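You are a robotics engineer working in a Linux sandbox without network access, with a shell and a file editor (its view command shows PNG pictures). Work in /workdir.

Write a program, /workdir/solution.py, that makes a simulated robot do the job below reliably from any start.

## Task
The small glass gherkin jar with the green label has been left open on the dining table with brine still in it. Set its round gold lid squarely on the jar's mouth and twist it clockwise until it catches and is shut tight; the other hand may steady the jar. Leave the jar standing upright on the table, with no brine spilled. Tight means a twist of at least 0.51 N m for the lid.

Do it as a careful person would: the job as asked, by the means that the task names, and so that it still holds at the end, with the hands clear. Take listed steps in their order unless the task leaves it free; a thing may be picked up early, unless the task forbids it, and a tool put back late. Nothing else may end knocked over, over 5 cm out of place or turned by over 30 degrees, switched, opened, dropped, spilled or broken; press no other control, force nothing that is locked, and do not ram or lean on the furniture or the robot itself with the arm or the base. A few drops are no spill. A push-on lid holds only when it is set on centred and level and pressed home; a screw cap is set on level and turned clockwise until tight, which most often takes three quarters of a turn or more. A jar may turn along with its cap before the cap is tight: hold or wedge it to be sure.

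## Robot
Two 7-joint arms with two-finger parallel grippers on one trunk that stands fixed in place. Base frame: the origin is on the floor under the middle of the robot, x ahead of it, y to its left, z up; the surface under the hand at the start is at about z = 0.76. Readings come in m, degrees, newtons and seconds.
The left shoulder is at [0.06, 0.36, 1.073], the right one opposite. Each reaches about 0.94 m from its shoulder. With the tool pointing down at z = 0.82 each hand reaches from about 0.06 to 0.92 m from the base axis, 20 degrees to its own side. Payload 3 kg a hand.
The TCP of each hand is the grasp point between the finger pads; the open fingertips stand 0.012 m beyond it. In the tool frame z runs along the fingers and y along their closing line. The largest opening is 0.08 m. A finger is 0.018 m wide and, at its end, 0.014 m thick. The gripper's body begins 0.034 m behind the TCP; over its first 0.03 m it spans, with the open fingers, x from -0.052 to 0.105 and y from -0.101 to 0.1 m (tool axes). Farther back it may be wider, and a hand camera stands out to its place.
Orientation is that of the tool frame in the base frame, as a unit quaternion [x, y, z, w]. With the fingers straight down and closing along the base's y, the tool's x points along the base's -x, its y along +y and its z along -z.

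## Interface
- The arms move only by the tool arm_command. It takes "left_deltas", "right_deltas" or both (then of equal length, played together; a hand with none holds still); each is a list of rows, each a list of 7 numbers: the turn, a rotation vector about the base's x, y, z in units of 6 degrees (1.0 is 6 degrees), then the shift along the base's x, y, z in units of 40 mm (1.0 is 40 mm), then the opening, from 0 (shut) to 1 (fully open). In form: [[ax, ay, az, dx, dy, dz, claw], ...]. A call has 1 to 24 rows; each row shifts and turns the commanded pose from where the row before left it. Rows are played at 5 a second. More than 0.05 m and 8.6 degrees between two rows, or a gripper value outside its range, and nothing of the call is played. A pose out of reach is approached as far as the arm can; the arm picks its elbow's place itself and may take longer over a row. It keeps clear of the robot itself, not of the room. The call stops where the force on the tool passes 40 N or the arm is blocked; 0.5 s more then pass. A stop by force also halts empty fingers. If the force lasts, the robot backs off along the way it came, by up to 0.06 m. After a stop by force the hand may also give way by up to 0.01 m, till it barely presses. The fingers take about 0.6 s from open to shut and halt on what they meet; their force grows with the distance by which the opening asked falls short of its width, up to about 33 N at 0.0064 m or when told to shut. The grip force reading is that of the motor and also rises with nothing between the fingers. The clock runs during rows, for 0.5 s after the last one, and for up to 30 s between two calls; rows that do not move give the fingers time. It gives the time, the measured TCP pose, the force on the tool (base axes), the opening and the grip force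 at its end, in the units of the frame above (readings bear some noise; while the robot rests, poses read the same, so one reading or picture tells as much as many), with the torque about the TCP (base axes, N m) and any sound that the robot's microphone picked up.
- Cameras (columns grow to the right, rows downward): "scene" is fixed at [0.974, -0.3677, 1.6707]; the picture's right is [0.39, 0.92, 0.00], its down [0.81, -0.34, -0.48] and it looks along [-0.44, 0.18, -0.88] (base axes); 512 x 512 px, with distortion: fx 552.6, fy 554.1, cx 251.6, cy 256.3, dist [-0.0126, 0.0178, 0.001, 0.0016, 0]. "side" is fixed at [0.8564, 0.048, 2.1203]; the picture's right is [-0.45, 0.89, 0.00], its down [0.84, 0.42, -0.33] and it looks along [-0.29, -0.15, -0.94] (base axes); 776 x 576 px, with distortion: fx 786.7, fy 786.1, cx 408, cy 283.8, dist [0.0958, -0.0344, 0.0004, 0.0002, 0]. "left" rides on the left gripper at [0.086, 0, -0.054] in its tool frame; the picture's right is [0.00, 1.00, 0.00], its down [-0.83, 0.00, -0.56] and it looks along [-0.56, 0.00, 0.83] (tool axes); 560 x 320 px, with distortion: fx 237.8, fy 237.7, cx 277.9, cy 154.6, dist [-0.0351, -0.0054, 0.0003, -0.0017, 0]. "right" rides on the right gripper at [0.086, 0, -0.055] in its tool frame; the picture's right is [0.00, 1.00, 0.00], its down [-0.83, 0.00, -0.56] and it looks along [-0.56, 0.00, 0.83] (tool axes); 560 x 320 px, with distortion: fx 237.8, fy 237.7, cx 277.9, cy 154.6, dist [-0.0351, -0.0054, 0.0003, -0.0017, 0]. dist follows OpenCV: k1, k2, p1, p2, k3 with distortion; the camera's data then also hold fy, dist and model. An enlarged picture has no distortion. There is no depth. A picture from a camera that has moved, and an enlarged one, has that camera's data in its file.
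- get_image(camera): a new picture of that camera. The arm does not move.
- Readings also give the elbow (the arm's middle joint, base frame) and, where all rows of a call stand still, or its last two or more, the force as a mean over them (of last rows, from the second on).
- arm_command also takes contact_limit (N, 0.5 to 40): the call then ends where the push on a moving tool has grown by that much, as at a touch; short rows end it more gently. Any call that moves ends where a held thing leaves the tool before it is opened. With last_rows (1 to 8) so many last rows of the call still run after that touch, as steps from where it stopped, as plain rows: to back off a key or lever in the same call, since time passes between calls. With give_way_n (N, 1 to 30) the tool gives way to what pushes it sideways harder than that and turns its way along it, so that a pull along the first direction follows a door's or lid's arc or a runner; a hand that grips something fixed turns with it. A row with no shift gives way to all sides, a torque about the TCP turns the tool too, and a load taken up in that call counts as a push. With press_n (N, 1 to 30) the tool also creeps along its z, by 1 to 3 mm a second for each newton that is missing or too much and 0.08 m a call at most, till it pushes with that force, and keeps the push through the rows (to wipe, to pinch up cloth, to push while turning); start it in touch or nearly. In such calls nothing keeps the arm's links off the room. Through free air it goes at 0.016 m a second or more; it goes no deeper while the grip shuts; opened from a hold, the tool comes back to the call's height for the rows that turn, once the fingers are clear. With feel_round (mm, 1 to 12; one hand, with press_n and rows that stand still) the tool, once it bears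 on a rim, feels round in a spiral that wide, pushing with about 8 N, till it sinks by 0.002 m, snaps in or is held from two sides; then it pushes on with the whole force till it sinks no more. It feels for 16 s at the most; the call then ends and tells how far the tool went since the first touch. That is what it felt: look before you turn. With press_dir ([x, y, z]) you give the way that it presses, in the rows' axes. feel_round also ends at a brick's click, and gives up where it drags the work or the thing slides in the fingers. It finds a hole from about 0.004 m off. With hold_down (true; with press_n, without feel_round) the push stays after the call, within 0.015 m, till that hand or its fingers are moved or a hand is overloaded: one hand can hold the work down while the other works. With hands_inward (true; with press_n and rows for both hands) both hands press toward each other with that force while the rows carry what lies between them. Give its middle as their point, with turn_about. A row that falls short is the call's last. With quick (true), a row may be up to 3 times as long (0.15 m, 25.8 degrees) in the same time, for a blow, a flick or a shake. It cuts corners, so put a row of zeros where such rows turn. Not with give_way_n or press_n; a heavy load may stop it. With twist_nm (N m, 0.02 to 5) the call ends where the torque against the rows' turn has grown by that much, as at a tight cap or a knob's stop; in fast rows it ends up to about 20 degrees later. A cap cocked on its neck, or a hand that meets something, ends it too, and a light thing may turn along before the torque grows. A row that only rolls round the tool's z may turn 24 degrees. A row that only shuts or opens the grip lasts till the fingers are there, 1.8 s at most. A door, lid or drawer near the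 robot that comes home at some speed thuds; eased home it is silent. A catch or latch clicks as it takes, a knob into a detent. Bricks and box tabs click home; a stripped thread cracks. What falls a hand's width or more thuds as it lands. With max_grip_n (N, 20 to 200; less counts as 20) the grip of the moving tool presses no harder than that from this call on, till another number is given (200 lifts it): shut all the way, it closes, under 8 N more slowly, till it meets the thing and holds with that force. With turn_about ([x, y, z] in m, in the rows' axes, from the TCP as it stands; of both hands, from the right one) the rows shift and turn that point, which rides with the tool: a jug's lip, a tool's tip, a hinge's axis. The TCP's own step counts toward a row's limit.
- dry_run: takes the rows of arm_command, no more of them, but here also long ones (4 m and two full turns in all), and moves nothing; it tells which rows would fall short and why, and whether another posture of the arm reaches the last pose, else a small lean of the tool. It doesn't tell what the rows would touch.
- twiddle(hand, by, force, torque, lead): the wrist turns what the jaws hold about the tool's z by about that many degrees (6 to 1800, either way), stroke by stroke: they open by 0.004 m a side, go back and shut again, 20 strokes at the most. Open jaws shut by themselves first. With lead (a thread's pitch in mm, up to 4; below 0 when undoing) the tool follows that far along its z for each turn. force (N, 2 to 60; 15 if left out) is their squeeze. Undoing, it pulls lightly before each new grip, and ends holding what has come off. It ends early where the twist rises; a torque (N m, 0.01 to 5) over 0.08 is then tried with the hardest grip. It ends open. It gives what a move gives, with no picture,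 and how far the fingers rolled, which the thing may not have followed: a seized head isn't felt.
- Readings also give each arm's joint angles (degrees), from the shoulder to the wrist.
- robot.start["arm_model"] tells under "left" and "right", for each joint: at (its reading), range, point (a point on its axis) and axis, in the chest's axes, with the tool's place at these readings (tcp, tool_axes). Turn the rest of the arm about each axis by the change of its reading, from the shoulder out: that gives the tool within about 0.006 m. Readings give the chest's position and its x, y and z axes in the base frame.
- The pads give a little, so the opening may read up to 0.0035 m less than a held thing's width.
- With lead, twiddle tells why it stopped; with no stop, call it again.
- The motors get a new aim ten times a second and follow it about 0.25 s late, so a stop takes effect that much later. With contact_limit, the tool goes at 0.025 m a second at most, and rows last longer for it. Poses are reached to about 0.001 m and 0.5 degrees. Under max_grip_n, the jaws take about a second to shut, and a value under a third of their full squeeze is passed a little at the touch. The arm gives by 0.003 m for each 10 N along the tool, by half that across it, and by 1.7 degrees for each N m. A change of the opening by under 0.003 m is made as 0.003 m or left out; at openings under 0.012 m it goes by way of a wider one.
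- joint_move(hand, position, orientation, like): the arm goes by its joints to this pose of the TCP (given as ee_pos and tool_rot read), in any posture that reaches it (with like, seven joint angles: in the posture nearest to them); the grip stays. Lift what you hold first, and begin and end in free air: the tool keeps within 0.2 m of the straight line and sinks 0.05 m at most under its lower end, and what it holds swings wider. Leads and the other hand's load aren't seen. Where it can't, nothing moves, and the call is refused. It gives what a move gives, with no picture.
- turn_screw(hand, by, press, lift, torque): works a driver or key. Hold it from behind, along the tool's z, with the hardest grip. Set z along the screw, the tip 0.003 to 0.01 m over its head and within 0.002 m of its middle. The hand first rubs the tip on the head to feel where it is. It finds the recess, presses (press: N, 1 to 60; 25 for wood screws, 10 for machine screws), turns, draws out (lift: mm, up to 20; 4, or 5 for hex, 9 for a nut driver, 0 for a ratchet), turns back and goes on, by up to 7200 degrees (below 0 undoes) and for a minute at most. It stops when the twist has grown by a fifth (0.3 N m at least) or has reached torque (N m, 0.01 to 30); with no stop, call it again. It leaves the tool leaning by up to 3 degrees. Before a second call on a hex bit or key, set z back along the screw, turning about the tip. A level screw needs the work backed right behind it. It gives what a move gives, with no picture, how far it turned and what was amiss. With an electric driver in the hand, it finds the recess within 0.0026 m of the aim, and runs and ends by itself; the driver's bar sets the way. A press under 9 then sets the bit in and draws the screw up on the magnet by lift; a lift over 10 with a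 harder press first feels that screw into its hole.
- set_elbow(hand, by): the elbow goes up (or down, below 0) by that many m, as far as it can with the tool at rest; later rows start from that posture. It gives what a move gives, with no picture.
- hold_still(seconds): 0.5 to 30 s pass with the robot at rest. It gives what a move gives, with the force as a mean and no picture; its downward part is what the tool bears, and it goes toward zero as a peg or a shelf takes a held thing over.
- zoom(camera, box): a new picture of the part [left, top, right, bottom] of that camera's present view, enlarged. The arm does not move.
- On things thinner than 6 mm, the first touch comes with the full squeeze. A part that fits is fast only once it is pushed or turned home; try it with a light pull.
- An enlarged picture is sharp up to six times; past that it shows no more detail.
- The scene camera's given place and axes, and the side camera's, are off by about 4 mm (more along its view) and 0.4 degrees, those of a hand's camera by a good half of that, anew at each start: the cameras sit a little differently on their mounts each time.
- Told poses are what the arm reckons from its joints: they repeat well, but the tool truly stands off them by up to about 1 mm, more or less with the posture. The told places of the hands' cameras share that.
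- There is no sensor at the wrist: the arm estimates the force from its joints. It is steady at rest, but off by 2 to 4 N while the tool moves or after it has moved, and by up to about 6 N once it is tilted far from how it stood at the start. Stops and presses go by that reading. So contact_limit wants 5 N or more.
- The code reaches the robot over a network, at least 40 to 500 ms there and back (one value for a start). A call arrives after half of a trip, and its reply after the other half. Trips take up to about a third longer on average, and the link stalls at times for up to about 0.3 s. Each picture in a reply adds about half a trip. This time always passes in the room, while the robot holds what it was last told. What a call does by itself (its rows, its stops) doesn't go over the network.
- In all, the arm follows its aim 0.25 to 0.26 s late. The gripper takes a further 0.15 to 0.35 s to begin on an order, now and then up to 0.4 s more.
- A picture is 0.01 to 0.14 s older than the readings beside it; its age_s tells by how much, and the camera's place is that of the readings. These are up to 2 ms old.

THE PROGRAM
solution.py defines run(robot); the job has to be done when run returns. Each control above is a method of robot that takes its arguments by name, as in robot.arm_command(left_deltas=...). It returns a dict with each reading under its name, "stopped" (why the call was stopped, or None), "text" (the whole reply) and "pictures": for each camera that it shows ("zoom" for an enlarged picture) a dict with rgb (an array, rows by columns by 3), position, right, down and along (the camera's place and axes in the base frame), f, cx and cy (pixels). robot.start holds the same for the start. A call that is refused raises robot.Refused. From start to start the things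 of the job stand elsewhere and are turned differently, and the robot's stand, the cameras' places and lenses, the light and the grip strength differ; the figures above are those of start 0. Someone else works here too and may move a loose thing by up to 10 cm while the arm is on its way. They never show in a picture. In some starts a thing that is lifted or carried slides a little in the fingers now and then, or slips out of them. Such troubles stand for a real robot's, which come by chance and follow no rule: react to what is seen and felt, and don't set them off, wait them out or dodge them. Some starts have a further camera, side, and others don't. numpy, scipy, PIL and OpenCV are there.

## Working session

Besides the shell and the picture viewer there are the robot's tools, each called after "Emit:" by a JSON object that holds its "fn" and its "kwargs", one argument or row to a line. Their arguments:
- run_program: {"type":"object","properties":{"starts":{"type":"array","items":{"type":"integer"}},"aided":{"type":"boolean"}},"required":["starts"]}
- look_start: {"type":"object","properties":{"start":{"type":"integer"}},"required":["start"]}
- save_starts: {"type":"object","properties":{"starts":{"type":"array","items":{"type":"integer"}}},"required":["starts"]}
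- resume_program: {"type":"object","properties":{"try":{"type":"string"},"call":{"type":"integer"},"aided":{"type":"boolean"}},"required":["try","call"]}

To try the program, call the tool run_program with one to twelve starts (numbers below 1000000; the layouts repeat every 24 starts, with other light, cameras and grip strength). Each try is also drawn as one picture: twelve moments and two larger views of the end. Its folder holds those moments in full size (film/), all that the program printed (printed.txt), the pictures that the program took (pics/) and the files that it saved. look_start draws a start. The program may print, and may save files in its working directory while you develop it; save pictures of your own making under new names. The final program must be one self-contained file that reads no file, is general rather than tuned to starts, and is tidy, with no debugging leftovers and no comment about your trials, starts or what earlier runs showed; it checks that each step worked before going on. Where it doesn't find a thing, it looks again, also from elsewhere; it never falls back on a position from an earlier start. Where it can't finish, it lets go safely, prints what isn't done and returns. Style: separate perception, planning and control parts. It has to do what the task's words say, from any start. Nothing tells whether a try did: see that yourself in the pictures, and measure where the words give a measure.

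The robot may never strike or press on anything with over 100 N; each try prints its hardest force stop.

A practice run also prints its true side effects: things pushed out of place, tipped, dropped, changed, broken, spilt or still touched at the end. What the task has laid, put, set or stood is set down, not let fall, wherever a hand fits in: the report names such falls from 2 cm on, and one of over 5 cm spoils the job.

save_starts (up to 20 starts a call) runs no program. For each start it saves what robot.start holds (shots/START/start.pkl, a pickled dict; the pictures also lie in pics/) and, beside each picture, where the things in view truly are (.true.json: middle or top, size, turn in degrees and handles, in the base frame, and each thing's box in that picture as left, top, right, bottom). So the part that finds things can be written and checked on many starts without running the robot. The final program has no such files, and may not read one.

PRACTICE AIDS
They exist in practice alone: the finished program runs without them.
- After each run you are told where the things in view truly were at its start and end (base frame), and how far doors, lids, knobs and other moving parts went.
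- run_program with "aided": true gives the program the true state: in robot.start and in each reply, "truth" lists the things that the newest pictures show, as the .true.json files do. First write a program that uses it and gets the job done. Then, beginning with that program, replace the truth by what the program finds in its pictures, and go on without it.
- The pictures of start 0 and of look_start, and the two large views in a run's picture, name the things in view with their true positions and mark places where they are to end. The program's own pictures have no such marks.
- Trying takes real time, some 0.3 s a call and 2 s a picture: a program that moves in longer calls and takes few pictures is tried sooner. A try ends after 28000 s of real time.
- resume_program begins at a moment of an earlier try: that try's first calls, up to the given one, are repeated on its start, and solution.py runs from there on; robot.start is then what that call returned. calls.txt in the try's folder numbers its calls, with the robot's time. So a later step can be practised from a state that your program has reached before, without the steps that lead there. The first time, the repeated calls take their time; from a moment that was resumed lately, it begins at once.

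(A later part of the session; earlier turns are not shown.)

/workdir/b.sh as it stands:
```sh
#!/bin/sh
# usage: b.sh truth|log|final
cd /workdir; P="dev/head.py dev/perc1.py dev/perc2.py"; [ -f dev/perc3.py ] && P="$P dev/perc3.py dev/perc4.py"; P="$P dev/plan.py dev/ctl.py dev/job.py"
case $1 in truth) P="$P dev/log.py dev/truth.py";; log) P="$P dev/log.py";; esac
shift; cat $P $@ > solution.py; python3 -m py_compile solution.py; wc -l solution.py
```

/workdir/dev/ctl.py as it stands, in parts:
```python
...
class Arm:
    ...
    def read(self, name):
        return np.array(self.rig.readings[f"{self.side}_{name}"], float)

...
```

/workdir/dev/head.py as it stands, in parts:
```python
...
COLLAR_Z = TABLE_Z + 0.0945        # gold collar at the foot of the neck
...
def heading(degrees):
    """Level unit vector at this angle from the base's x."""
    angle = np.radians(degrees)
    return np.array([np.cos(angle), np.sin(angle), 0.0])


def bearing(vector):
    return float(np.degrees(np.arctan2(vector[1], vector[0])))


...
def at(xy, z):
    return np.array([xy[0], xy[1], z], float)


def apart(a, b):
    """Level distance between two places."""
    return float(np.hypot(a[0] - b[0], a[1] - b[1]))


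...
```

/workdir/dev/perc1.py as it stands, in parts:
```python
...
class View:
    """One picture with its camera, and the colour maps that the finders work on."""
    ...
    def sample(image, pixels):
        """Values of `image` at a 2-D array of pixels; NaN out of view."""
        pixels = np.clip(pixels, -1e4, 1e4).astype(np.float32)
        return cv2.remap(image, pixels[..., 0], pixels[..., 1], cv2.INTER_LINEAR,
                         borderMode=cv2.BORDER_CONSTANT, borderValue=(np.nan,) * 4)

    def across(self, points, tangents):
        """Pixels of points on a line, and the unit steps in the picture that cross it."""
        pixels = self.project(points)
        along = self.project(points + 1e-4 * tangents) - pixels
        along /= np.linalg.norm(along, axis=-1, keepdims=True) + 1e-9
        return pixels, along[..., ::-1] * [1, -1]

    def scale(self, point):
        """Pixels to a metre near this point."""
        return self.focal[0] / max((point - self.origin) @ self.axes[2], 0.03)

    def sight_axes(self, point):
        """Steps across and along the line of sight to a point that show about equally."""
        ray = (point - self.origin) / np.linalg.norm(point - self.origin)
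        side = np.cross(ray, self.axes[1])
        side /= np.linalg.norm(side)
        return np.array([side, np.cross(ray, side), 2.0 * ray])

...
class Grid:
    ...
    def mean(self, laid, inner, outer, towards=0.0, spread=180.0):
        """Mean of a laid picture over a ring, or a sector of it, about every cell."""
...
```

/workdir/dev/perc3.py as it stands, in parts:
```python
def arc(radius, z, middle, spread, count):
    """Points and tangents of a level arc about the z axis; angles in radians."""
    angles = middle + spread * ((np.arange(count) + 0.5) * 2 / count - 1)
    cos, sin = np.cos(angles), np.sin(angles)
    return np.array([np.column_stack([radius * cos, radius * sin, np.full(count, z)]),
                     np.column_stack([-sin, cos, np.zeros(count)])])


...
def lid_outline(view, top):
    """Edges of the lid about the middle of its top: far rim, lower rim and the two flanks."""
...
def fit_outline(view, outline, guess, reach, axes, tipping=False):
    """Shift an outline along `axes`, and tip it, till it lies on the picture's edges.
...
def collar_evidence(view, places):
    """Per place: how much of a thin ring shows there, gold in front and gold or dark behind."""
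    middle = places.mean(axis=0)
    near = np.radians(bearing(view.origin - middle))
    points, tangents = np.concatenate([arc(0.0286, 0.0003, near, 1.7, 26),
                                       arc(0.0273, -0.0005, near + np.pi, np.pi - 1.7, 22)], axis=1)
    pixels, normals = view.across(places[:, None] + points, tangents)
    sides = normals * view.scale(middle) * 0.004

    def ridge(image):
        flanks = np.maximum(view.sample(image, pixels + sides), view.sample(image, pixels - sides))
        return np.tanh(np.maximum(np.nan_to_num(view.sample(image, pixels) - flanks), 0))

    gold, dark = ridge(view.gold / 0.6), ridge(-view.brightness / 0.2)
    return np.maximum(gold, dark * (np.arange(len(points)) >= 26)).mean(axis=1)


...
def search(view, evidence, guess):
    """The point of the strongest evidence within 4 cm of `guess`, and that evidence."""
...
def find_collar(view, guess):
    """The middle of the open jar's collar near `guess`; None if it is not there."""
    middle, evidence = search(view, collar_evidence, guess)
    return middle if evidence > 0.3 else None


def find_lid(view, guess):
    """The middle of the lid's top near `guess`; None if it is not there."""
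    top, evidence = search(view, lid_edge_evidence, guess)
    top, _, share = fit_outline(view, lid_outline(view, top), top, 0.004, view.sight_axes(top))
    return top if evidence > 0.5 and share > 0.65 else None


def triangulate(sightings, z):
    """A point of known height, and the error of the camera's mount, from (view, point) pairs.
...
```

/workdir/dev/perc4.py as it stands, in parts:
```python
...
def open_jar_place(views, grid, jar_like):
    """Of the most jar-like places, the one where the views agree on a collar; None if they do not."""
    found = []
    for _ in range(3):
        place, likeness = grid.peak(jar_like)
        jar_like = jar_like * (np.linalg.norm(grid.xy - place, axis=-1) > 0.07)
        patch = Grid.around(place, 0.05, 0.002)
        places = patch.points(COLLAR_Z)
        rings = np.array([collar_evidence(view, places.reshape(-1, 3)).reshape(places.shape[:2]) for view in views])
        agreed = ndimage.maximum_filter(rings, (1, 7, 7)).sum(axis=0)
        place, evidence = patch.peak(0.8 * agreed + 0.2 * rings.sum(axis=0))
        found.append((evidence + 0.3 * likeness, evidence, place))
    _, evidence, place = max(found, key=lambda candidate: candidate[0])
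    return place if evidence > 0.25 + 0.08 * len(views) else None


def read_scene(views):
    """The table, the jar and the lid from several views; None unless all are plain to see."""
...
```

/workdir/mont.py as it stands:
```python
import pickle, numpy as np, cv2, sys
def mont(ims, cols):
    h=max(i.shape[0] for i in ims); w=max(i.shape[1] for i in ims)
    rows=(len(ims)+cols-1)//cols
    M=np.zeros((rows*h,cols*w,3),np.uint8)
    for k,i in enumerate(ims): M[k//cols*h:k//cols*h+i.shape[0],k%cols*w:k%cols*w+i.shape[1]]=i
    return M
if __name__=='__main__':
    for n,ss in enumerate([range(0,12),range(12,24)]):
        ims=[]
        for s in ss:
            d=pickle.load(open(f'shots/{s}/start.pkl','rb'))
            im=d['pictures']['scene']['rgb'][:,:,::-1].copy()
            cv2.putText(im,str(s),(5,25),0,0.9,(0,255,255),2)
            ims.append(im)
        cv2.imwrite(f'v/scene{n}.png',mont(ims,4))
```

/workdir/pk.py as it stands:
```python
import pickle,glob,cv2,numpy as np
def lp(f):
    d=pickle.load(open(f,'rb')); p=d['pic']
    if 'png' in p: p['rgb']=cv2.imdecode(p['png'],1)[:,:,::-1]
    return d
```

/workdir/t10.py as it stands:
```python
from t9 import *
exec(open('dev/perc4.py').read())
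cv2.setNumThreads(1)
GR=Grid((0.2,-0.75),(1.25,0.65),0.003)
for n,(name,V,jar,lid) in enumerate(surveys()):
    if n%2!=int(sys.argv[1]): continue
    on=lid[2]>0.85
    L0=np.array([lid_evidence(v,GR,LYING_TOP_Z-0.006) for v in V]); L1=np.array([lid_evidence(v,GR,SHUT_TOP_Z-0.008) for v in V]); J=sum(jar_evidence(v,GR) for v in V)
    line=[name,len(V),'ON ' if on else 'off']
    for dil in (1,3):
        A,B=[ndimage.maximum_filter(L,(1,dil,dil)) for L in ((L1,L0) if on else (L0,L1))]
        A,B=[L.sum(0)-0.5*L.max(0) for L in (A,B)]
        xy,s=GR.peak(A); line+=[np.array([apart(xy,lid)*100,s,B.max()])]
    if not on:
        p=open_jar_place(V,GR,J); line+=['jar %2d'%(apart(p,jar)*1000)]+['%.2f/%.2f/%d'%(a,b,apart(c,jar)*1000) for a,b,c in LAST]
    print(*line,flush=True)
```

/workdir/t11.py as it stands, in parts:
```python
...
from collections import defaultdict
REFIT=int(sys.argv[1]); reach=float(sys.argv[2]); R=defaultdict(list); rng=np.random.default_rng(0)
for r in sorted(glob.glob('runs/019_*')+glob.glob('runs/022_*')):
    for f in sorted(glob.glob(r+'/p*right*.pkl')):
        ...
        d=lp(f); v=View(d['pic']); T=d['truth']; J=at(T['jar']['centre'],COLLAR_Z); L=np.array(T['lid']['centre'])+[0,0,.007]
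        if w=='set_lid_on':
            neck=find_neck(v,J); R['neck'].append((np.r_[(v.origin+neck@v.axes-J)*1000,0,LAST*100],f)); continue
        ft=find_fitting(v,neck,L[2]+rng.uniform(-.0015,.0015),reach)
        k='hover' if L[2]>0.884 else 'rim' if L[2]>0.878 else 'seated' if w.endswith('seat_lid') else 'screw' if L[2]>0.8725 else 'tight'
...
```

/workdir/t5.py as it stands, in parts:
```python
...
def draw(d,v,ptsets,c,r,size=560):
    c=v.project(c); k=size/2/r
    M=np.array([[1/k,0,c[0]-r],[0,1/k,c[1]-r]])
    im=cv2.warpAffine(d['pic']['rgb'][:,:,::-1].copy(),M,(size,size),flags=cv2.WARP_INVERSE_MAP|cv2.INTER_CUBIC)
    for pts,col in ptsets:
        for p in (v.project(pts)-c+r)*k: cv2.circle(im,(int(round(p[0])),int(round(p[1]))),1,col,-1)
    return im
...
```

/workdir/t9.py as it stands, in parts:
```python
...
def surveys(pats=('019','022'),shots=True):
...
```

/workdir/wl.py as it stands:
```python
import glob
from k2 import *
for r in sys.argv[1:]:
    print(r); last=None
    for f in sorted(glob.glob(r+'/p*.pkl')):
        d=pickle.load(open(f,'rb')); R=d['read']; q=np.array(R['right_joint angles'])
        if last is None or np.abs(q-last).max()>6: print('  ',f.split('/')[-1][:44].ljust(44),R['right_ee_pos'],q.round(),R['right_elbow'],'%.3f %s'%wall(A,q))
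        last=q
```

```bash
cd /workdir && ls runs/023_start68/*return_jar.carry*; cat > t13.py <<'EOF'
from t5 import draw,posed,mont
import sys
from pk import *
exec(''.join(open('dev/%s.py'%n).read() for n in ('head','perc1','perc2','perc3','perc4')))
np.set_printoptions(precision=1,suppress=True,linewidth=200,floatmode='fixed')
ims=[]
for f in sys.argv[1:]:
    d=lp(f); v=View(d['pic']); J=np.array(d['truth']['lid']['centre'])+[0,0,.007]
    c,e=search(v,lid_edge_evidence,J); n=find_lid(v,J); print(f,(c-J)*1000,e,(n-J)*1000)
    ims.append(draw(d,v,[(lid_outline(v,n)[0]+n,(255,0,0)),(lid_outline(v,c)[0]+c,(0,0,255))],J-[0,0,0.004],0.05*v.scale(J),420))
cv2.imwrite('v/a.png',mont(ims,4))
EOF
python3 t13.py runs/023_start68/*return_jar.carry*; python3 wl.py runs/023_*
```

```text
runs/023_start68/p032_right_return_jar.carry_jar.locate.pkl
runs/023_start68/p033_right_return_jar.carry_jar.locate.pkl
runs/023_start68/p034_right_return_jar.carry_jar.close_in.pkl
runs/023_start68/p035_right_return_jar.carry_jar.close_in.pkl
runs/023_start68/p032_right_return_jar.carry_jar.locate.pkl [-0.2 -4.9  2.1] 0.8758362 [-0.4 -4.7  2.1]
runs/023_start68/p033_right_return_jar.carry_jar.locate.pkl [-7.5 -1.5  1.5] 0.9208415 [-7.7 -1.3  1.8]
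runs/023_start68/p034_right_return_jar.carry_jar.close_in.pkl [-6.8 -1.5  0.2] 0.9270412 [-13.0  -6.4   5.3]
runs/023_start68/p035_right_return_jar.carry_jar.close_in.pkl [-4.7 -1.1 -2.6] 0.9255051 [-2.1 -0.0 -1.8]
runs/023_start48
   p001_scene_survey.pkl                        [0.45, -0.2595, 1.0796] [ -6. -27.  19. 144.   9.  63.   7.] [-0.012, -0.3252, 1.3899] 0.077 elbow
   p005_right_carry_jar.locate.pkl              [0.6043, -0.3708, 0.9279] [  17.   14.   -6.  130.  -70.   55. -146.] [0.21, -0.3242, 1.361] 0.077 elbow
   p006_right_carry_jar.locate.pkl              [0.61, -0.3739, 0.9279] [ 19.  14.  -9. 129. -69.  54. -47.] [0.212, -0.3211, 1.359] 0.080 elbow
   p009_scene_survey.pkl                        [0.45, -0.2599, 1.0803] [ -6. -27.  19. 143.  10.  63.   6.] [-0.0129, -0.326, 1.39] 0.076 elbow
   p013_right_jar_held.locate.pkl               [0.6031, -0.0186, 0.9652] [  6.  25.  30. 104. -15.  55.  72.] [0.254, -0.2999, 1.3291] 0.111 elbow
   p014_right_jar_held.locate.pkl               [0.6002, -0.0194, 0.9629] [ -7.  29.  44. 104. -24.  56. -12.] [0.271, -0.3281, 1.32] 0.085 elbow
   p015_right_jar_held.pkl                      [0.5843, -0.1142, 0.9611] [ 16.  22. -10. 130. 106.  86.  28.] [0.251, -0.3211, 1.3351] 0.080 elbow
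   p016_right_jar_held.close_in.pkl             [0.5845, -0.1139, 0.8214] [ 14.  43.  -9. 120. 109.  91.  17.] [0.3311, -0.3039, 1.2469] 0.097 elbow
   p029_scene_return_jar.survey.pkl             [0.4495, -0.2602, 1.0797] [ -6. -27.  19. 143.  10.  63.   6.] [-0.012, -0.3251, 1.3899] 0.076 elbow
   p033_right_return_jar.carry_jar.locate.pkl   [0.5731, 0.0744, 0.9464] [  66.   50.  -20.   70.  -28.   91. -154.] [0.2067, -0.106, 1.2171] 0.318 elbow
   p034_right_return_jar.carry_jar.locate.pkl   [0.5688, 0.0699, 0.9462] [ 76.  52. -36.  73. -17.  87. -59.] [0.178, -0.0899, 1.2132] 0.337 elbow
   p035_right_return_jar.carry_jar.close_in.pkl [0.583, 0.0289, 0.9082] [ 76.  52. -38.  82. -17.  78. -58.] [0.1779, -0.0919, 1.2183] 0.334 elbow
   p037_scene_return_jar.survey.pkl             [0.4504, -0.2593, 1.0804] [ -6. -27.  19. 144.  10.  63.   7.] [-0.0132, -0.3251, 1.39] 0.076 elbow
runs/023_start49
   p001_scene_survey.pkl                        [0.4499, -0.2608, 1.08] [ -6. -27.  19. 144.   9.  63.   7.] [-0.0119, -0.3253, 1.39] 0.076 elbow
   p005_right_carry_jar.locate.pkl              [0.5868, -0.4294, 0.9279] [  11.   10.   -8.  135.  -77.   50. -146.] [0.1959, -0.344, 1.3701] 0.056 elbow
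   p006_right_carry_jar.locate.pkl              [0.5955, -0.4205, 0.9285] [ 13.  11.  -9. 133. -75.  50. -46.] [0.201, -0.34, 1.367] 0.060 elbow
   p009_scene_survey.pkl                        [0.4495, -0.2609, 1.08] [ -6. -27.  19. 144.  10.  63.   6.] [-0.0129, -0.325, 1.3891] 0.076 elbow
   p013_right_jar_held.locate.pkl               [0.5944, -0.07, 0.9645] [  0.  20.  30. 112. -12.  52.  66.] [0.2331, -0.3171, 1.347] 0.091 elbow
   p014_right_jar_held.locate.pkl               [0.5998, -0.0774, 0.9651] [-13.  23.  44. 112. -19.  53. -20.] [0.2461, -0.3438, 1.341] 0.065 elbow
   p015_right_jar_held.pkl                      [0.5823, -0.1702, 0.9613] [ 11.  22. -12. 131. 100.  89.  28.] [0.2509, -0.3421, 1.337] 0.058 elbow
   p016_right_jar_held.close_in.pkl             [0.5821, -0.1699, 0.8213] [  9.  43. -10. 121. 103.  93.  17.] [0.3341, -0.3319, 1.2492] 0.064 w3
   p030_scene_return_jar.survey.pkl             [0.4501, -0.2606, 1.0802] [ -6. -27.  18. 144.  10.  63.   6.] [-0.0129, -0.3261, 1.3902] 0.075 elbow
   p034_right_return_jar.carry_jar.locate.pkl   [0.5635, 0.02, 0.9454] [  40.   39.   12.   85.  -49.   93. -143.] [0.248, -0.1771, 1.268] 0.245 elbow
   p035_right_return_jar.carry_jar.locate.pkl   [0.5682, 0.0141, 0.9457] [ 49.  38.   1.  86. -44.  89. -46.] [0.231, -0.1649, 1.271] 0.256 elbow
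   p036_right_return_jar.carry_jar.close_in.pkl [0.5816, -0.0269, 0.9071] [ 46.  37.  -0.  94. -46.  81. -44.] [0.24, -0.1758, 1.2742] 0.242 elbow
   p038_scene_return_jar.survey.pkl             [0.4496, -0.2605, 1.0803] [ -6. -27.  19. 144.   9.  63.   6.] [-0.013, -0.3261, 1.3899] 0.076 elbow
runs/023_start51
   p001_scene_survey.pkl                        [0.4498, -0.2597, 1.08] [ -6. -27.  19. 144.  10.  63.   6.] [-0.013, -0.3251, 1.389] 0.077 elbow
   p005_right_carry_jar.locate.pkl              [0.5849, -0.1988, 0.9623] [  4.   3.  13. 143.  -4.   9. -97.] [0.155, -0.3349, 1.3841] 0.067 elbow
   p006_right_carry_jar.locate.pkl              [0.5844, -0.2001, 0.9641] [ 10.   2.   6. 143.  -1.   9.   1.] [0.1533, -0.334, 1.3849] 0.069 elbow
   p007_right_carry_jar.close_in.pkl            [0.6066, -0.1909, 0.9252] [ 12.  11.   5. 139.  -5.   5.   3.] [0.198, -0.3252, 1.3669] 0.078 elbow
   p009_scene_survey.pkl                        [0.45, -0.26, 1.0798] [ -6. -27.  19. 144.  10.  63.   6.] [-0.0133, -0.3262, 1.3901] 0.076 elbow
   p013_right_jar_held.locate.pkl               [0.6004, -0.0453, 0.9644] [  3.  23.  30. 108. -14.  54.  70.] [0.245, -0.3091, 1.3368] 0.100 elbow
   p014_right_jar_held.locate.pkl               [0.6035, -0.0412, 0.9653] [ -9.  27.  44. 106. -23.  56. -15.] [0.264, -0.3351, 1.3271] 0.077 elbow
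   p015_right_jar_held.pkl                      [0.5866, -0.1346, 0.9609] [ 14.  22. -11. 130. 104.  86.  29.] [0.251, -0.3279, 1.3361] 0.072 elbow
   p016_right_jar_held.close_in.pkl             [0.5853, -0.1346, 0.8208] [ 12.  43.  -9. 121. 107.  91.  17.] [0.332, -0.315, 1.248] 0.085 elbow
   p030_scene_return_jar.survey.pkl             [0.4497, -0.26, 1.0801] [ -5. -27.  18. 144.   9.  63.   7.] [-0.0131, -0.327, 1.3899] 0.074 elbow
   p034_right_return_jar.carry_jar.locate.pkl   [0.5531, -0.057, 0.9819] [  6.   5.  24. 135. -26.  18. -65.] [0.16, -0.315, 1.381] 0.093 elbow
   p035_right_return_jar.carry_jar.locate.pkl   [0.5582, -0.0597, 0.9798] [ 15.   6.  15. 135. -24.  17.  34.] [0.161, -0.311, 1.3789] 0.097 elbow
   p036_right_return_jar.carry_jar.close_in.pkl [0.5802, -0.0494, 0.9263] [ 19.  16.   9. 130. -35.  12.  43.] [0.2108, -0.294, 1.355] 0.113 elbow
   p038_scene_return_jar.survey.pkl             [0.4492, -0.2599, 1.0806] [ -6. -28.  19. 144.  10.  63.   6.] [-0.0149, -0.3248, 1.389] 0.077 elbow
runs/023_start68
   p001_scene_survey.pkl                        [0.4496, -0.2598, 1.0804] [ -6. -27.  19. 144.  10.  63.   6.] [-0.0132, -0.325, 1.3888] 0.077 elbow
   p005_right_carry_jar.locate.pkl              [0.7416, -0.136, 0.9635] [ -6.  30.  26. 106. -26.  24. -83.] [0.2832, -0.3491, 1.311] 0.055 elbow
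   p006_right_carry_jar.locate.pkl              [0.7431, -0.1357, 0.9634] [ 13.  27.   6. 106.  -6.  22.   4.] [0.2689, -0.3048, 1.3171] 0.098 elbow
   p007_right_carry_jar.close_in.pkl            [0.7651, -0.1249, 0.9241] [ 14.  34.   5. 101.  -7.  20.   5.] [0.2981, -0.295, 1.2869] 0.108 elbow
   p009_scene_survey.pkl                        [0.4497, -0.2602, 1.0807] [ -6. -28.  19. 144.  10.  63.   6.] [-0.014, -0.325, 1.3888] 0.076 elbow
   p013_right_jar_held.locate.pkl               [0.5974, -0.021, 0.9636] [  5.  24.  30. 105. -14.  54.  71.] [0.2519, -0.3018, 1.3308] 0.109 elbow
   p014_right_jar_held.locate.pkl               [0.6026, -0.0199, 0.9644] [ -7.  29.  44. 104. -24.  56. -13.] [0.2709, -0.329, 1.3201] 0.084 elbow
   p015_right_jar_held.pkl                      [0.5832, -0.1117, 0.9613] [ 16.  22. -10. 130. 106.  85.  28.] [0.2499, -0.3209, 1.3359] 0.080 elbow
   p016_right_jar_held.close_in.pkl             [0.5834, -0.1129, 0.8205] [ 14.  43.  -8. 121. 109.  90.  17.] [0.3299, -0.304, 1.248] 0.097 elbow
   p028_scene_return_jar.survey.pkl             [0.4499, -0.2601, 1.0803] [ -6. -27.  18. 143.   9.  63.   6.] [-0.011, -0.3269, 1.3901] 0.075 elbow
   p032_right_return_jar.carry_jar.locate.pkl   [0.5545, -0.0328, 0.9813] [  6.   8.  26. 132. -28.  18. -62.] [0.1722, -0.3108, 1.3761] 0.098 elbow
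   p033_right_return_jar.carry_jar.locate.pkl   [0.5516, -0.0397, 0.9811] [ 17.   6.  15. 134. -25.  17.  36.] [0.163, -0.306, 1.378] 0.103 elbow
   p034_right_return_jar.carry_jar.close_in.pkl [0.5725, -0.0269, 0.9269] [ 20.  16.  10. 129. -35.  13.  44.] [0.212, -0.2881, 1.353] 0.120 elbow
   p036_scene_return_jar.survey.pkl             [0.4499, -0.2599, 1.0801] [ -5. -27.  18. 144.   9.  63.   7.] [-0.0129, -0.3282, 1.39] 0.073 elbow
```

View /workdir/v/a.png

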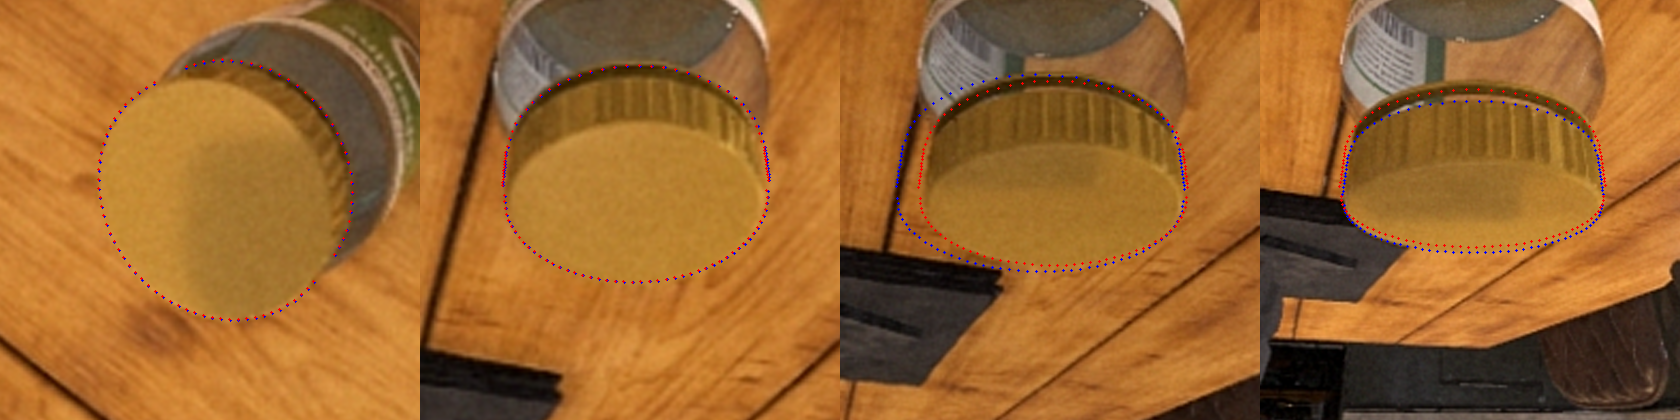

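View /workdir/runs/023_start49/film.png

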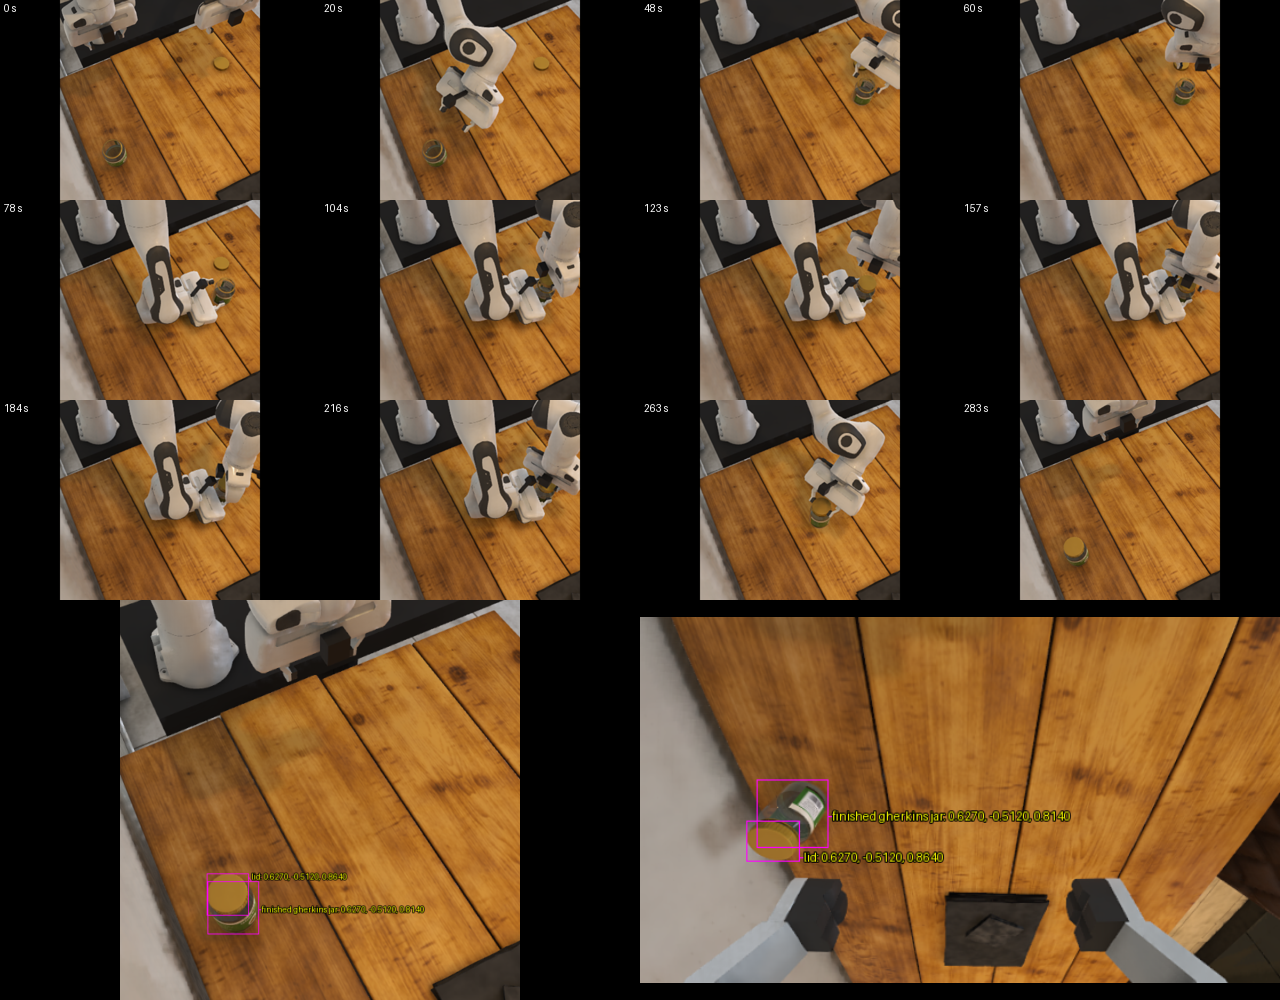

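```bash
cd /workdir && cat > t14.py <<'EOF'
import sys,time
from pk import *
exec(''.join(open('dev/%s.py'%n).read() for n in ('head','perc1','perc2','perc3')))
np.set_printoptions(precision=1,suppress=True,linewidth=200,floatmode='fixed')
from collections import defaultdict
R=defaultdict(list); rng=np.random.default_rng(0); E=defaultdict(list)
RUNS=sorted(sum([glob.glob('runs/%s_*'%a) for a in (sys.argv[1:] or ['019','022','023'])],[]))
for r in RUNS:
    prev=None
    for f in sorted(glob.glob(r+'/p*.pkl')):
        w=f.split('_',3)[3][:-4]
        if 'survey' in w or w.endswith(('seat_lid','set_lid_on','screw_tight')): continue
        d=lp(f); v=View(d['pic']); T=d['truth']; on=T['lid']['centre'][2]>0.85
        if not(on or 'take_lid' in w):
            P=at(T['jar']['centre'],COLLAR_Z); c,e=search(v,collar_evidence,P+at(rng.uniform(-.015,.015,2),0)); E['col '+w].append(e)
            c,e=search(v,collar_evidence,P+0.09*heading(rng.uniform(0,360))); 
            if apart(c,P)>0.02: E['col FALSE'].append(e)
            continue
        P=np.array(T['lid']['centre'])+[0,0,.007]
        c,e=search(v,lid_edge_evidence,P+0.09*heading(rng.uniform(0,360)))
        if apart(c,P)>0.02: E['lid FALSE'].append(e)
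        c,e=search(v,lid_edge_evidence,P+at(rng.uniform(-.015,.015,2),0)); E['lid '+w].append(e)
        ps=[c]+[fit_outline(v,lid_outline(v,c),c,k,v.sight_axes(c))[0] for k in (0.001,0.004)]
        if w.endswith('locate'):
            if prev is None: prev=(v,ps)
            else:
                o=[triangulate([(prev[0],a),(v,b)],P[2]) for a,b in zip(prev[1],ps)]
                R[w].append([apart(p,P)*1000 for p,m in o]); prev=None; M=[m for p,m in o]
        elif w.startswith('set_lid') or (r[5:8]>='023'): R[w].append([apart(p-m@v.axes,P)*1000 for p,m in zip(ps,M)])
for w,L in R.items(): print(w,len(L),*np.percentile(L,[50,90,100],axis=0).T)
for w,L in E.items(): print(w,len(L),np.percentile(L,[0,5,50,95,100])*100)
EOF
python3 t14.py
```

```text
set_lid_on.take_lid.locate 28 [1.7 2.3 2.9] [1.4 2.2 2.5] [1.4 2.3 2.6]
set_lid_on.take_lid.close_in 28 [2.2 3.3 3.6] [1.7 2.6 3.6] [1.7 2.6 3.6]
screw_tight.locate 28 [1.7 2.6 5.3] [1.1 1.7 2.2] [1.1 1.7 2.1]
return_jar.carry_jar.locate 4 [2.5 3.1 3.2] [1.9 3.1 3.4] [1.4 1.8 1.8]
return_jar.carry_jar.close_in 8 [1.9 3.2 4.6] [1.0 3.0 5.2] [1.1 4.2 9.2]
col carry_jar 28 [79.8 80.0 84.2 88.4 89.3]
col FALSE 272 [ 2.6 12.0 20.2 35.7 49.5]
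col carry_jar.close_in 64 [78.6 81.9 90.8 94.1 95.3]
col jar_held.locate 56 [70.0 71.8 79.5 84.9 88.3]
col jar_held 32 [37.3 47.1 58.3 86.5 91.3]
col jar_held.close_in 84 [75.5 76.8 88.0 92.7 94.3]
lid FALSE 233 [ 4.1 11.4 21.5 32.8 47.3]
lid set_lid_on.take_lid.locate 56 [89.0 89.3 92.9 94.7 95.6]
lid set_lid_on.take_lid.close_in 28 [78.6 83.1 89.5 94.9 95.0]
lid screw_tight.locate 56 [80.9 83.2 92.8 96.3 97.3]
lid return_jar.carry_jar 26 [90.3 90.7 93.4 95.9 96.0]
lid return_jar.carry_jar.close_in 60 [87.5 88.8 93.2 95.6 96.0]
col carry_jar.locate 8 [67.6 71.3 83.4 88.3 88.4]
lid return_jar.carry_jar.locate 8 [87.6 88.5 95.1 96.0 96.3]
```

```bash
cd /workdir && sed -i 's/top, 0.004, view.sight_axes(top))/top, 0.0015, view.sight_axes(top))/' dev/perc3.py && cat > t15.py <<'EOF'
from t5 import draw,posed,mont
import sys
from pk import *
exec(''.join(open('dev/%s.py'%n).read() for n in ('head','perc1','perc2','perc3','perc4')))
ims=[]
for f in sys.argv[1:]:
    d=lp(f); v=View(d['pic']); J=at(d['truth']['jar']['centre'],COLLAR_Z)
    c,e=search(v,collar_evidence,J); print(f,e)
    ims.append(draw(d,v,[],J,0.06*v.scale(J),380))
    g=np.clip(v.gold*150+60,0,255).astype(np.uint8); d['pic']['rgb']=np.dstack([g]*3)
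    ims.append(draw(d,v,[(arc(0.0284,0,0,np.pi,48)[0]+c,(0,0,255))],J,0.06*v.scale(J),380))
cv2.imwrite('v/a.png',mont(ims,4))
EOF
python3 t15.py runs/019_start8/p01[34]* runs/022_start47/p01[34]*
```

```text
runs/019_start8/p013_right_jar_held.locate.pkl 0.69793963
runs/019_start8/p014_right_jar_held.pkl 0.37009773
runs/022_start47/p013_right_jar_held.locate.pkl 0.7931197
runs/022_start47/p014_right_jar_held.pkl 0.62361735
```

View /workdir/v/a.png

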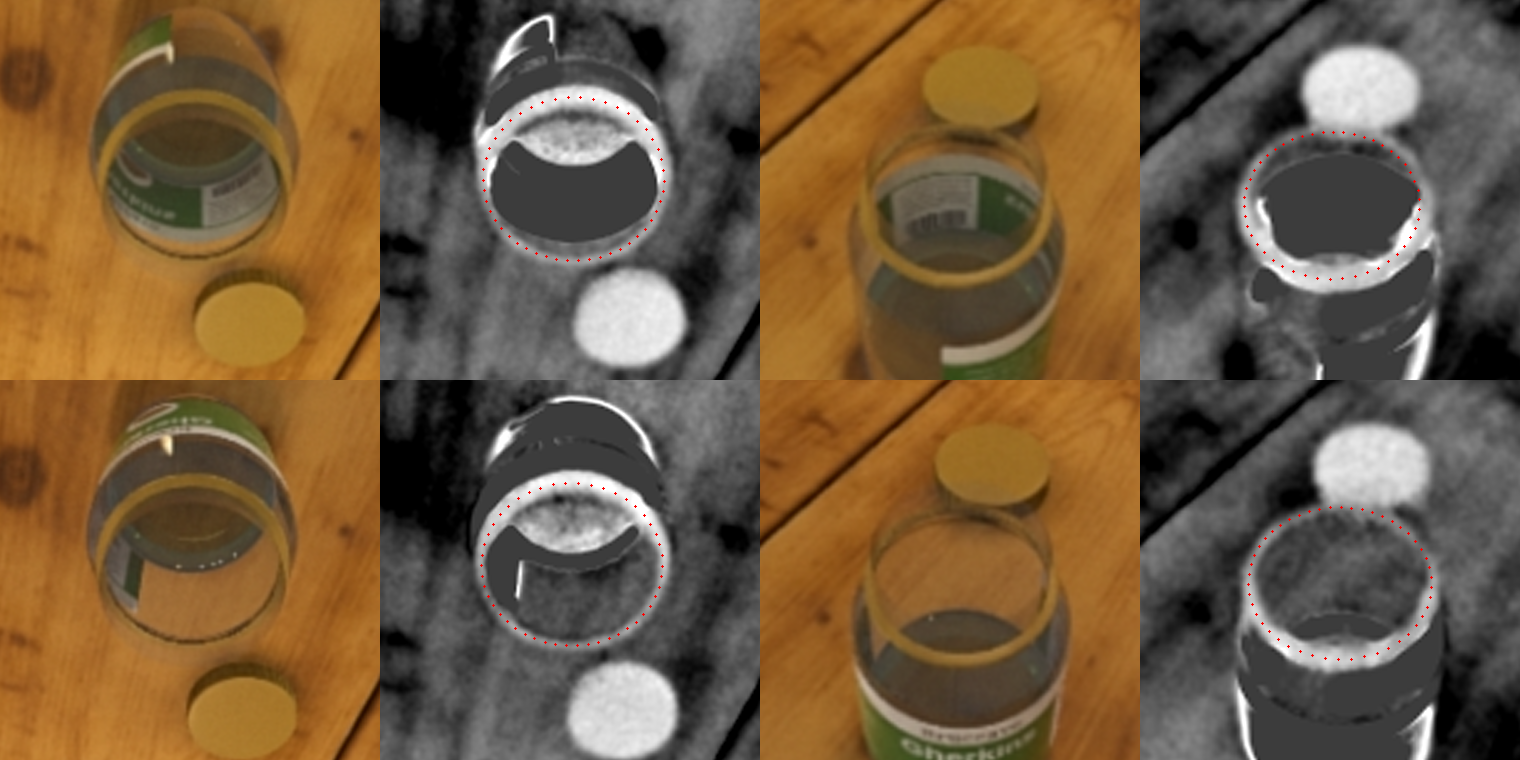

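```bash
cd /workdir && cat > t16.py <<'EOF'
import sys,time
from pk import *
exec(''.join(open('dev/%s.py'%n).read() for n in ('head','perc1','perc2','perc3')))
np.set_printoptions(precision=1,suppress=True,linewidth=200,floatmode='fixed')
from collections import defaultdict
def mk(a,b,useb):
  def ev(view, places):
    middle = places.mean(axis=0)
    near = np.radians(bearing(view.origin - middle))
    points, tangents = np.concatenate([arc(0.0286, 0.0003, near, 1.7, 26),
                                       arc(0.0273, -0.0005, near + np.pi, np.pi - 1.7, 22)], axis=1)
    pixels, normals = view.across(places[:, None] + points, tangents)
    sides = normals * (view.scale(middle) * a + b)
    def ridge(image):
        flanks = np.maximum(view.sample(image, pixels + sides), view.sample(image, pixels - sides))
        return np.tanh(np.maximum(np.nan_to_num(view.sample(image, pixels) - flanks), 0))
    gold, dark = ridge(view.gold / 0.6), ridge(-view.brightness / 0.2)
    lit = ridge(view.brightness/0.2)*np.clip(np.nan_to_num(view.sample(view.gold,pixels))/0.6,0,1)*useb
    return np.maximum(gold, np.where(np.arange(48)>=26,dark,lit)).mean(axis=1)
  return ev
EV=[mk(.004,0,0),mk(.003,2,0),mk(.004,0,1),mk(.003,2,1)]
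rng=np.random.default_rng(0); E=defaultdict(list); R=defaultdict(list)
for r in sorted(sum([glob.glob('runs/%s_*'%a) for a in ['019','022','023']],[])):
    prev=None
    for f in sorted(glob.glob(r+'/p*.pkl')):
        w=f.split('_',3)[3][:-4]
        if 'survey' in w or w.endswith(('seat_lid','set_lid_on','screw_tight')) or 'take_lid' in w: continue
        d=lp(f); v=View(d['pic']); T=d['truth']
        if T['lid']['centre'][2]>0.85: continue
        P=at(T['jar']['centre'],COLLAR_Z); g=P+at(rng.uniform(-.015,.015,2),0); o=[search(v,e,g) for e in EV]; E[w].append([e for c,e in o])
        if w.endswith('locate'):
            if prev is None: prev=(v,o)
            else: R[w].append([apart(triangulate([(prev[0],a[0]),(v,b[0])],P[2])[0],P)*1000 for a,b in zip(prev[1],o)]); prev=None
        g=P+0.09*heading(rng.uniform(0,360)); o=[search(v,e,g) for e in EV]
        if min(apart(c,P) for c,e in o)>0.02: E['FALSE'].append([e for c,e in o])
for w,L in R.items(): print(w,len(L),*np.percentile(L,[50,90,100],axis=0).T)
for w,L in E.items(): print(w,len(L),*np.percentile(L,[0,50,100],axis=0).T*100)
EOF
time python3 t16.py
```

```text
jar_held.locate 28 [0.6 1.4 1.6] [0.6 1.6 1.8] [0.7 1.6 1.9] [0.7 1.7 2.1]
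carry_jar.locate 4 [0.9 1.2 1.3] [1.0 1.4 1.5] [0.8 1.2 1.3] [0.9 1.3 1.5]
carry_jar 28 [79.8 84.2 89.3] [80.0 86.2 89.9] [79.8 85.2 95.3] [80.0 86.3 95.4]
FALSE 270 [ 2.6 20.3 44.5] [ 2.0 21.9 43.8] [ 2.6 20.7 44.6] [ 2.0 22.1 44.1]
carry_jar.close_in 64 [61.5 90.7 95.4] [62.6 90.8 95.4] [61.5 91.4 95.8] [62.6 91.5 95.7]
jar_held.locate 56 [69.8 79.5 88.3] [72.9 80.7 89.2] [74.4 84.5 91.6] [74.2 85.0 91.6]
jar_held 32 [37.2 58.2 91.3] [49.0 66.2 91.4] [59.8 72.4 94.5] [64.2 75.0 94.2]
jar_held.close_in 84 [75.6 87.9 94.3] [75.1 88.0 94.3] [76.7 88.6 94.3] [75.1 88.7 94.3]
carry_jar.locate 8 [67.6 83.4 88.5] [69.9 85.5 89.8] [79.0 84.4 93.0] [79.4 85.6 93.0]
real	1m54.713s
user	1m47.766s
sys	0m18.419s
```

```bash
cd /workdir && python3 - <<'EOF'
def sub(f,a,b,n=1):
    s=open(f).read(); assert s.count(a)>=1,(f,a); open(f,'w').write(s.replace(a,b))
f='dev/perc3.py'
sub(f,'gold in front and gold or dark behind.','gold or lit in front, gold or dark behind.')
sub(f,'sides = normals * view.scale(middle) * 0.004','sides = normals * (0.003 * view.scale(middle) + 2.0)')
sub(f,'''    gold, dark = ridge(view.gold / 0.6), ridge(-view.brightness / 0.2)
    return np.maximum(gold, dark * (np.arange(len(points)) >= 26)).mean(axis=1)
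''','''    gold, dark = ridge(view.gold / 0.6), ridge(-view.brightness / 0.2)
    lit = ridge(view.brightness / 0.2) * np.clip(np.nan_to_num(view.sample(view.gold, pixels)) / 0.6, 0, 1)
    return np.maximum(gold, np.where(np.arange(len(points)) < 26, lit, dark)).mean(axis=1)
''')
sub(f,'evidence > 0.3 else','evidence > 0.5 else')
sub(f,'evidence > 0.5 and share > 0.65','evidence > 0.55 and share > 0.65')
s=open('t10.py').read()
s=s.replace("exec(open('dev/perc4.py').read())","exec(open('dev/perc4.py').read().replace('    _, evidence, place = max(found','    global LAST; LAST=found\\n    _, evidence, place = max(found'))")
s=s[:s.index("    on=lid")]+'''    on=lid[2]>0.85
    S=read_scene(V)
    if S is None: print(name,'NONE',on); continue
    if on: print(name,len(V),'ON',S.lid_on_jar,int(apart(S.lid,lid)*1000)); continue
    print(name,len(V),'off',S.lid_on_jar,int(apart(S.lid,lid)*1000),int(apart(S.jar,jar)*1000),'%.2f'%max(LAST,key=lambda c:c[0])[1],'%.2f'%max([0]+[b for a,b,c in LAST if apart(c,jar)>0.04]),flush=True)
'''
open('t10.py','w').write(s.replace("surveys()","surveys(('019','022','023'))"))
EOF
export OMP_NUM_THREADS=1 OPENBLAS_NUM_THREADS=1; python3 t10.py 0 > v/a.txt 2>&1 & python3 t10.py 1 > v/b.txt 2>&1; wait; sort v/a.txt v/b.txt > v/c.txt; grep -E 'NONE|ON False|off True|rror' v/c.txt; grep ON v/c.txt | sort -k5 -n | tail -2; for k in 5 6 8; do grep off v/c.txt | sort -k$k -n | tail -3; echo; done;  grep off v/c.txt | sort -k7 -n | head -8; python3 t12.py $(ls runs | grep -E '^(019|022)') | sort -k4 | awk '{print}' | tr '\n' ';'; python3 t11.py 1 0.003 2>&1 | tail -1
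```

```text
022_start18/p041_ 3 ON True 10
023_start49/p030_ 4 ON True 14
019_start1/p008_s 4 off False 8 5 1.85 0.39
023_start49/p009_ 4 off False 14 10 1.25 0.57
023_start49/p001_ 4 off False 15 6 1.98 0.34

shot15 4 off False 3 7 2.50 0.31
shot34 3 off False 3 7 1.67 0.25
023_start49/p009_ 4 off False 14 10 1.25 0.57

023_start68/p001_ 4 off False 3 3 2.01 0.65
shot33 4 off False 3 5 1.73 0.73
shot17 4 off False 2 6 2.27 0.74

shot23 3 off False 1 1 0.97 0.08
shot24 3 off False 5 2 1.02 0.20
022_start24/p001_ 3 off False 7 1 1.06 0.04
022_start18/p001_ 3 off False 3 3 1.14 0.03
022_start18/p007_ 3 off False 3 4 1.15 0.56
022_start24/p013_ 3 off False 7 5 1.15 0.02
022_start24/p007_ 3 off False 7 2 1.23 0.04
023_start49/p009_ 4 off False 14 10 1.25 0.57
NameError: name 'LAST' is not definedTraceback (most recent call last):
  File "/workdir/t12.py", line 10, in <module>
    c=find_collar(v,J); n=v.origin+find_neck(v,J)@v.axes; print(r,(c-n)*1000,round(LAST,2))
                                                                                   ^^^^
NameError: name 'LAST' is not defined
```

```bash
cd /workdir && sed -i 's/evidence > 0.25 + 0.08 \* len(views)/evidence > 0.3 + 0.13 * len(views)/' dev/perc4.py && sed -i 's/,round(LAST,2))/)/' t12.py && python3 - <<'EOF'
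s=open('t11.py').read()
s=s.replace("exec(''.join(open('dev/%s.py'%n).read() for n in ('head','perc1','perc2','perc3','perc4')))","exec(''.join(open('dev/%s.py'%n).read() for n in ('head','perc1','perc2','perc3','perc4')).replace('    if share < 0.85:','    global LAST; LAST=share\\n    if share < 0.85:').replace('    return view.axes @ (middle','    global LAST; LAST=share\\n    return view.axes @ (middle'))")
s=s.replace("REFIT=int(sys.argv[1]); reach=float(sys.argv[2]); ","dz=float(sys.argv[1]); ").replace("rng.uniform(-.0015,.0015),reach)","rng.uniform(-dz,dz))\n        if ft is None: print('none',f); continue").replace("glob.glob('runs/022_*')","glob.glob('runs/022_*')+glob.glob('runs/023_*')")
s=s.replace("'set_lid_on','screw_tight')): continue","'set_lid_on','screw_tight','jar_held')) or (w=='jar_held' and lp(f)['read']['right_ee_pos'][2]>0.9): continue").replace("if w=='set_lid_on':","if w in('set_lid_on','jar_held'):")
open('t11.py','w').write(s)
EOF
export OMP_NUM_THREADS=1 OPENBLAS_NUM_THREADS=1; python3 t12.py $(ls runs | grep -E '^(019|022)') | tr '\n' ';' ; echo; python3 t11.py 0.002 > v/a.txt 2>&1 & python3 t11.py 0.008 > v/b.txt 2>&1; wait; cat v/a.txt v/b.txt; ./b.sh log
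```

```text
019_start1 [ 0.2 -0.5  0.1];019_start10 [ 0.0 -0.1 -0.3];019_start11 [ 0.1  0.7 -0.3];019_start12 [-0.2  0.0  0.3];019_start13 [ 0.0  0.2 -0.2];019_start2 [ 0.0 -0.4 -0.1];019_start3 [ 0.1  0.3 -0.2];019_start5 [-0.1 -0.1  0.1];019_start6 [-0.1  0.3  0.1];019_start7 [ 0.1  0.2 -0.0];019_start8 [-0.0  0.0 -0.0];019_start9 [ 0.1  0.4 -0.1];022_start14 [-0.4 -0.5 -0.1];022_start15 [-0.5 -0.1 -0.1];022_start16 [-0.3 -0.0  0.1];022_start17 [-0.3 -0.3  0.3];022_start18 [ 0.1  0.7 -0.2];022_start19 [ 0.1  0.6 -0.2];022_start20 [-0.3 -0.3 -0.2];022_start21 [ 0.2  0.7 -0.5];022_start22 [0.1 0.1 0.1];022_start24 [-0.2 -0.1  0.0];022_start25 [0.0 0.1 0.4];022_start47 [-0.1  0.1 -0.1];
neck 28 med [-0.2 -1.0  0.3  0.0 98.7] sd [1.2 3.0 2.6 0.0 2.2] min [-3.6 -7.3 -4.3  0.0 92.4] max [  2.6   4.5   5.5   0.0 100.0] 022_start24/p022_ 019_start1/p018_r
hover 65 med [  0.2  -0.1  -0.1   0.8 100.0] sd [0.4 0.4 0.3 0.6 0.6] min [-0.8 -0.7 -0.6 -0.8 97.1] max [  1.0   1.0   0.4   1.5 100.0] 019_start2/p024_r 022_start24/p027_
seated 28 med [ 0.2 -0.2 -0.2  0.5 99.0] sd [0.2 0.2 0.5 0.2 0.9] min [-0.1 -0.5 -0.8  0.2 97.1] max [  0.6   0.3   0.7   1.2 100.0] 019_start1/p023_r 019_start10/p023_
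screw 72 med [-0.0 -0.0 -0.4  1.0 99.0] sd [0.2 0.3 0.3 0.4 1.5] min [-0.6 -0.5 -1.0  0.4 93.3] max [  0.4   0.4   0.8   2.2 100.0] 022_start21/p029_ 022_start17/p035_
tight 80 med [-0.1 -0.0 -0.3  0.8 98.1] sd [0.2 0.2 0.4 0.3 1.4] min [-0.4 -0.4 -0.7  0.0 94.2] max [  0.5   0.4   1.1   1.5 100.0] 019_start9/p037_r 019_start10/p030_
rim 2 med [  0.1   0.0  -0.1   0.5 100.0] sd [0.2 0.2 0.1 0.0 0.0] min [ -0.0  -0.2  -0.2   0.4 100.0] max [  0.3   0.2   0.1   0.5 100.0] 022_start21/p024_ 022_start18/p024_
neck 28 med [-0.2 -1.0  0.3  0.0 98.7] sd [1.2 3.0 2.6 0.0 2.2] min [-3.6 -7.3 -4.3  0.0 92.4] max [  2.6   4.5   5.5   0.0 100.0] 022_start24/p022_ 019_start1/p018_r
hover 65 med [  0.2  -0.0  -0.2   0.8 100.0] sd [0.4 0.4 0.3 0.6 0.6] min [-0.7 -0.7 -0.7 -0.8 97.1] max [  1.0   0.9   0.4   1.5 100.0] 019_start2/p024_r 022_start24/p027_
seated 28 med [ 0.2 -0.1 -0.1  0.6 99.0] sd [0.2 0.2 0.5 0.3 0.9] min [-0.1 -0.5 -0.7  0.2 97.1] max [  0.6   0.3   0.7   1.2 100.0] 019_start1/p023_r 022_start24/p029_
screw 72 med [-0.0 -0.0 -0.4  0.9 99.0] sd [0.2 0.3 0.4 0.4 1.5] min [-0.6 -0.5 -1.0  0.4 94.2] max [  0.4   0.4   0.9   2.2 100.0] 022_start18/p028_ 022_start17/p035_
tight 80 med [-0.0 -0.0 -0.3  0.8 98.1] sd [0.2 0.2 0.4 0.3 1.4] min [-0.4 -0.4 -0.6  0.1 94.2] max [  0.6   0.4   1.1   1.5 100.0] 022_start18/p033_ 019_start10/p029_
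rim 2 med [  0.2   0.0  -0.1   0.4 100.0] sd [0.1 0.2 0.1 0.0 0.0] min [  0.0  -0.2  -0.2   0.4 100.0] max [  0.3   0.3   0.0   0.4 100.0] 022_start21/p024_ 022_start21/p024_
1049 solution.py
```

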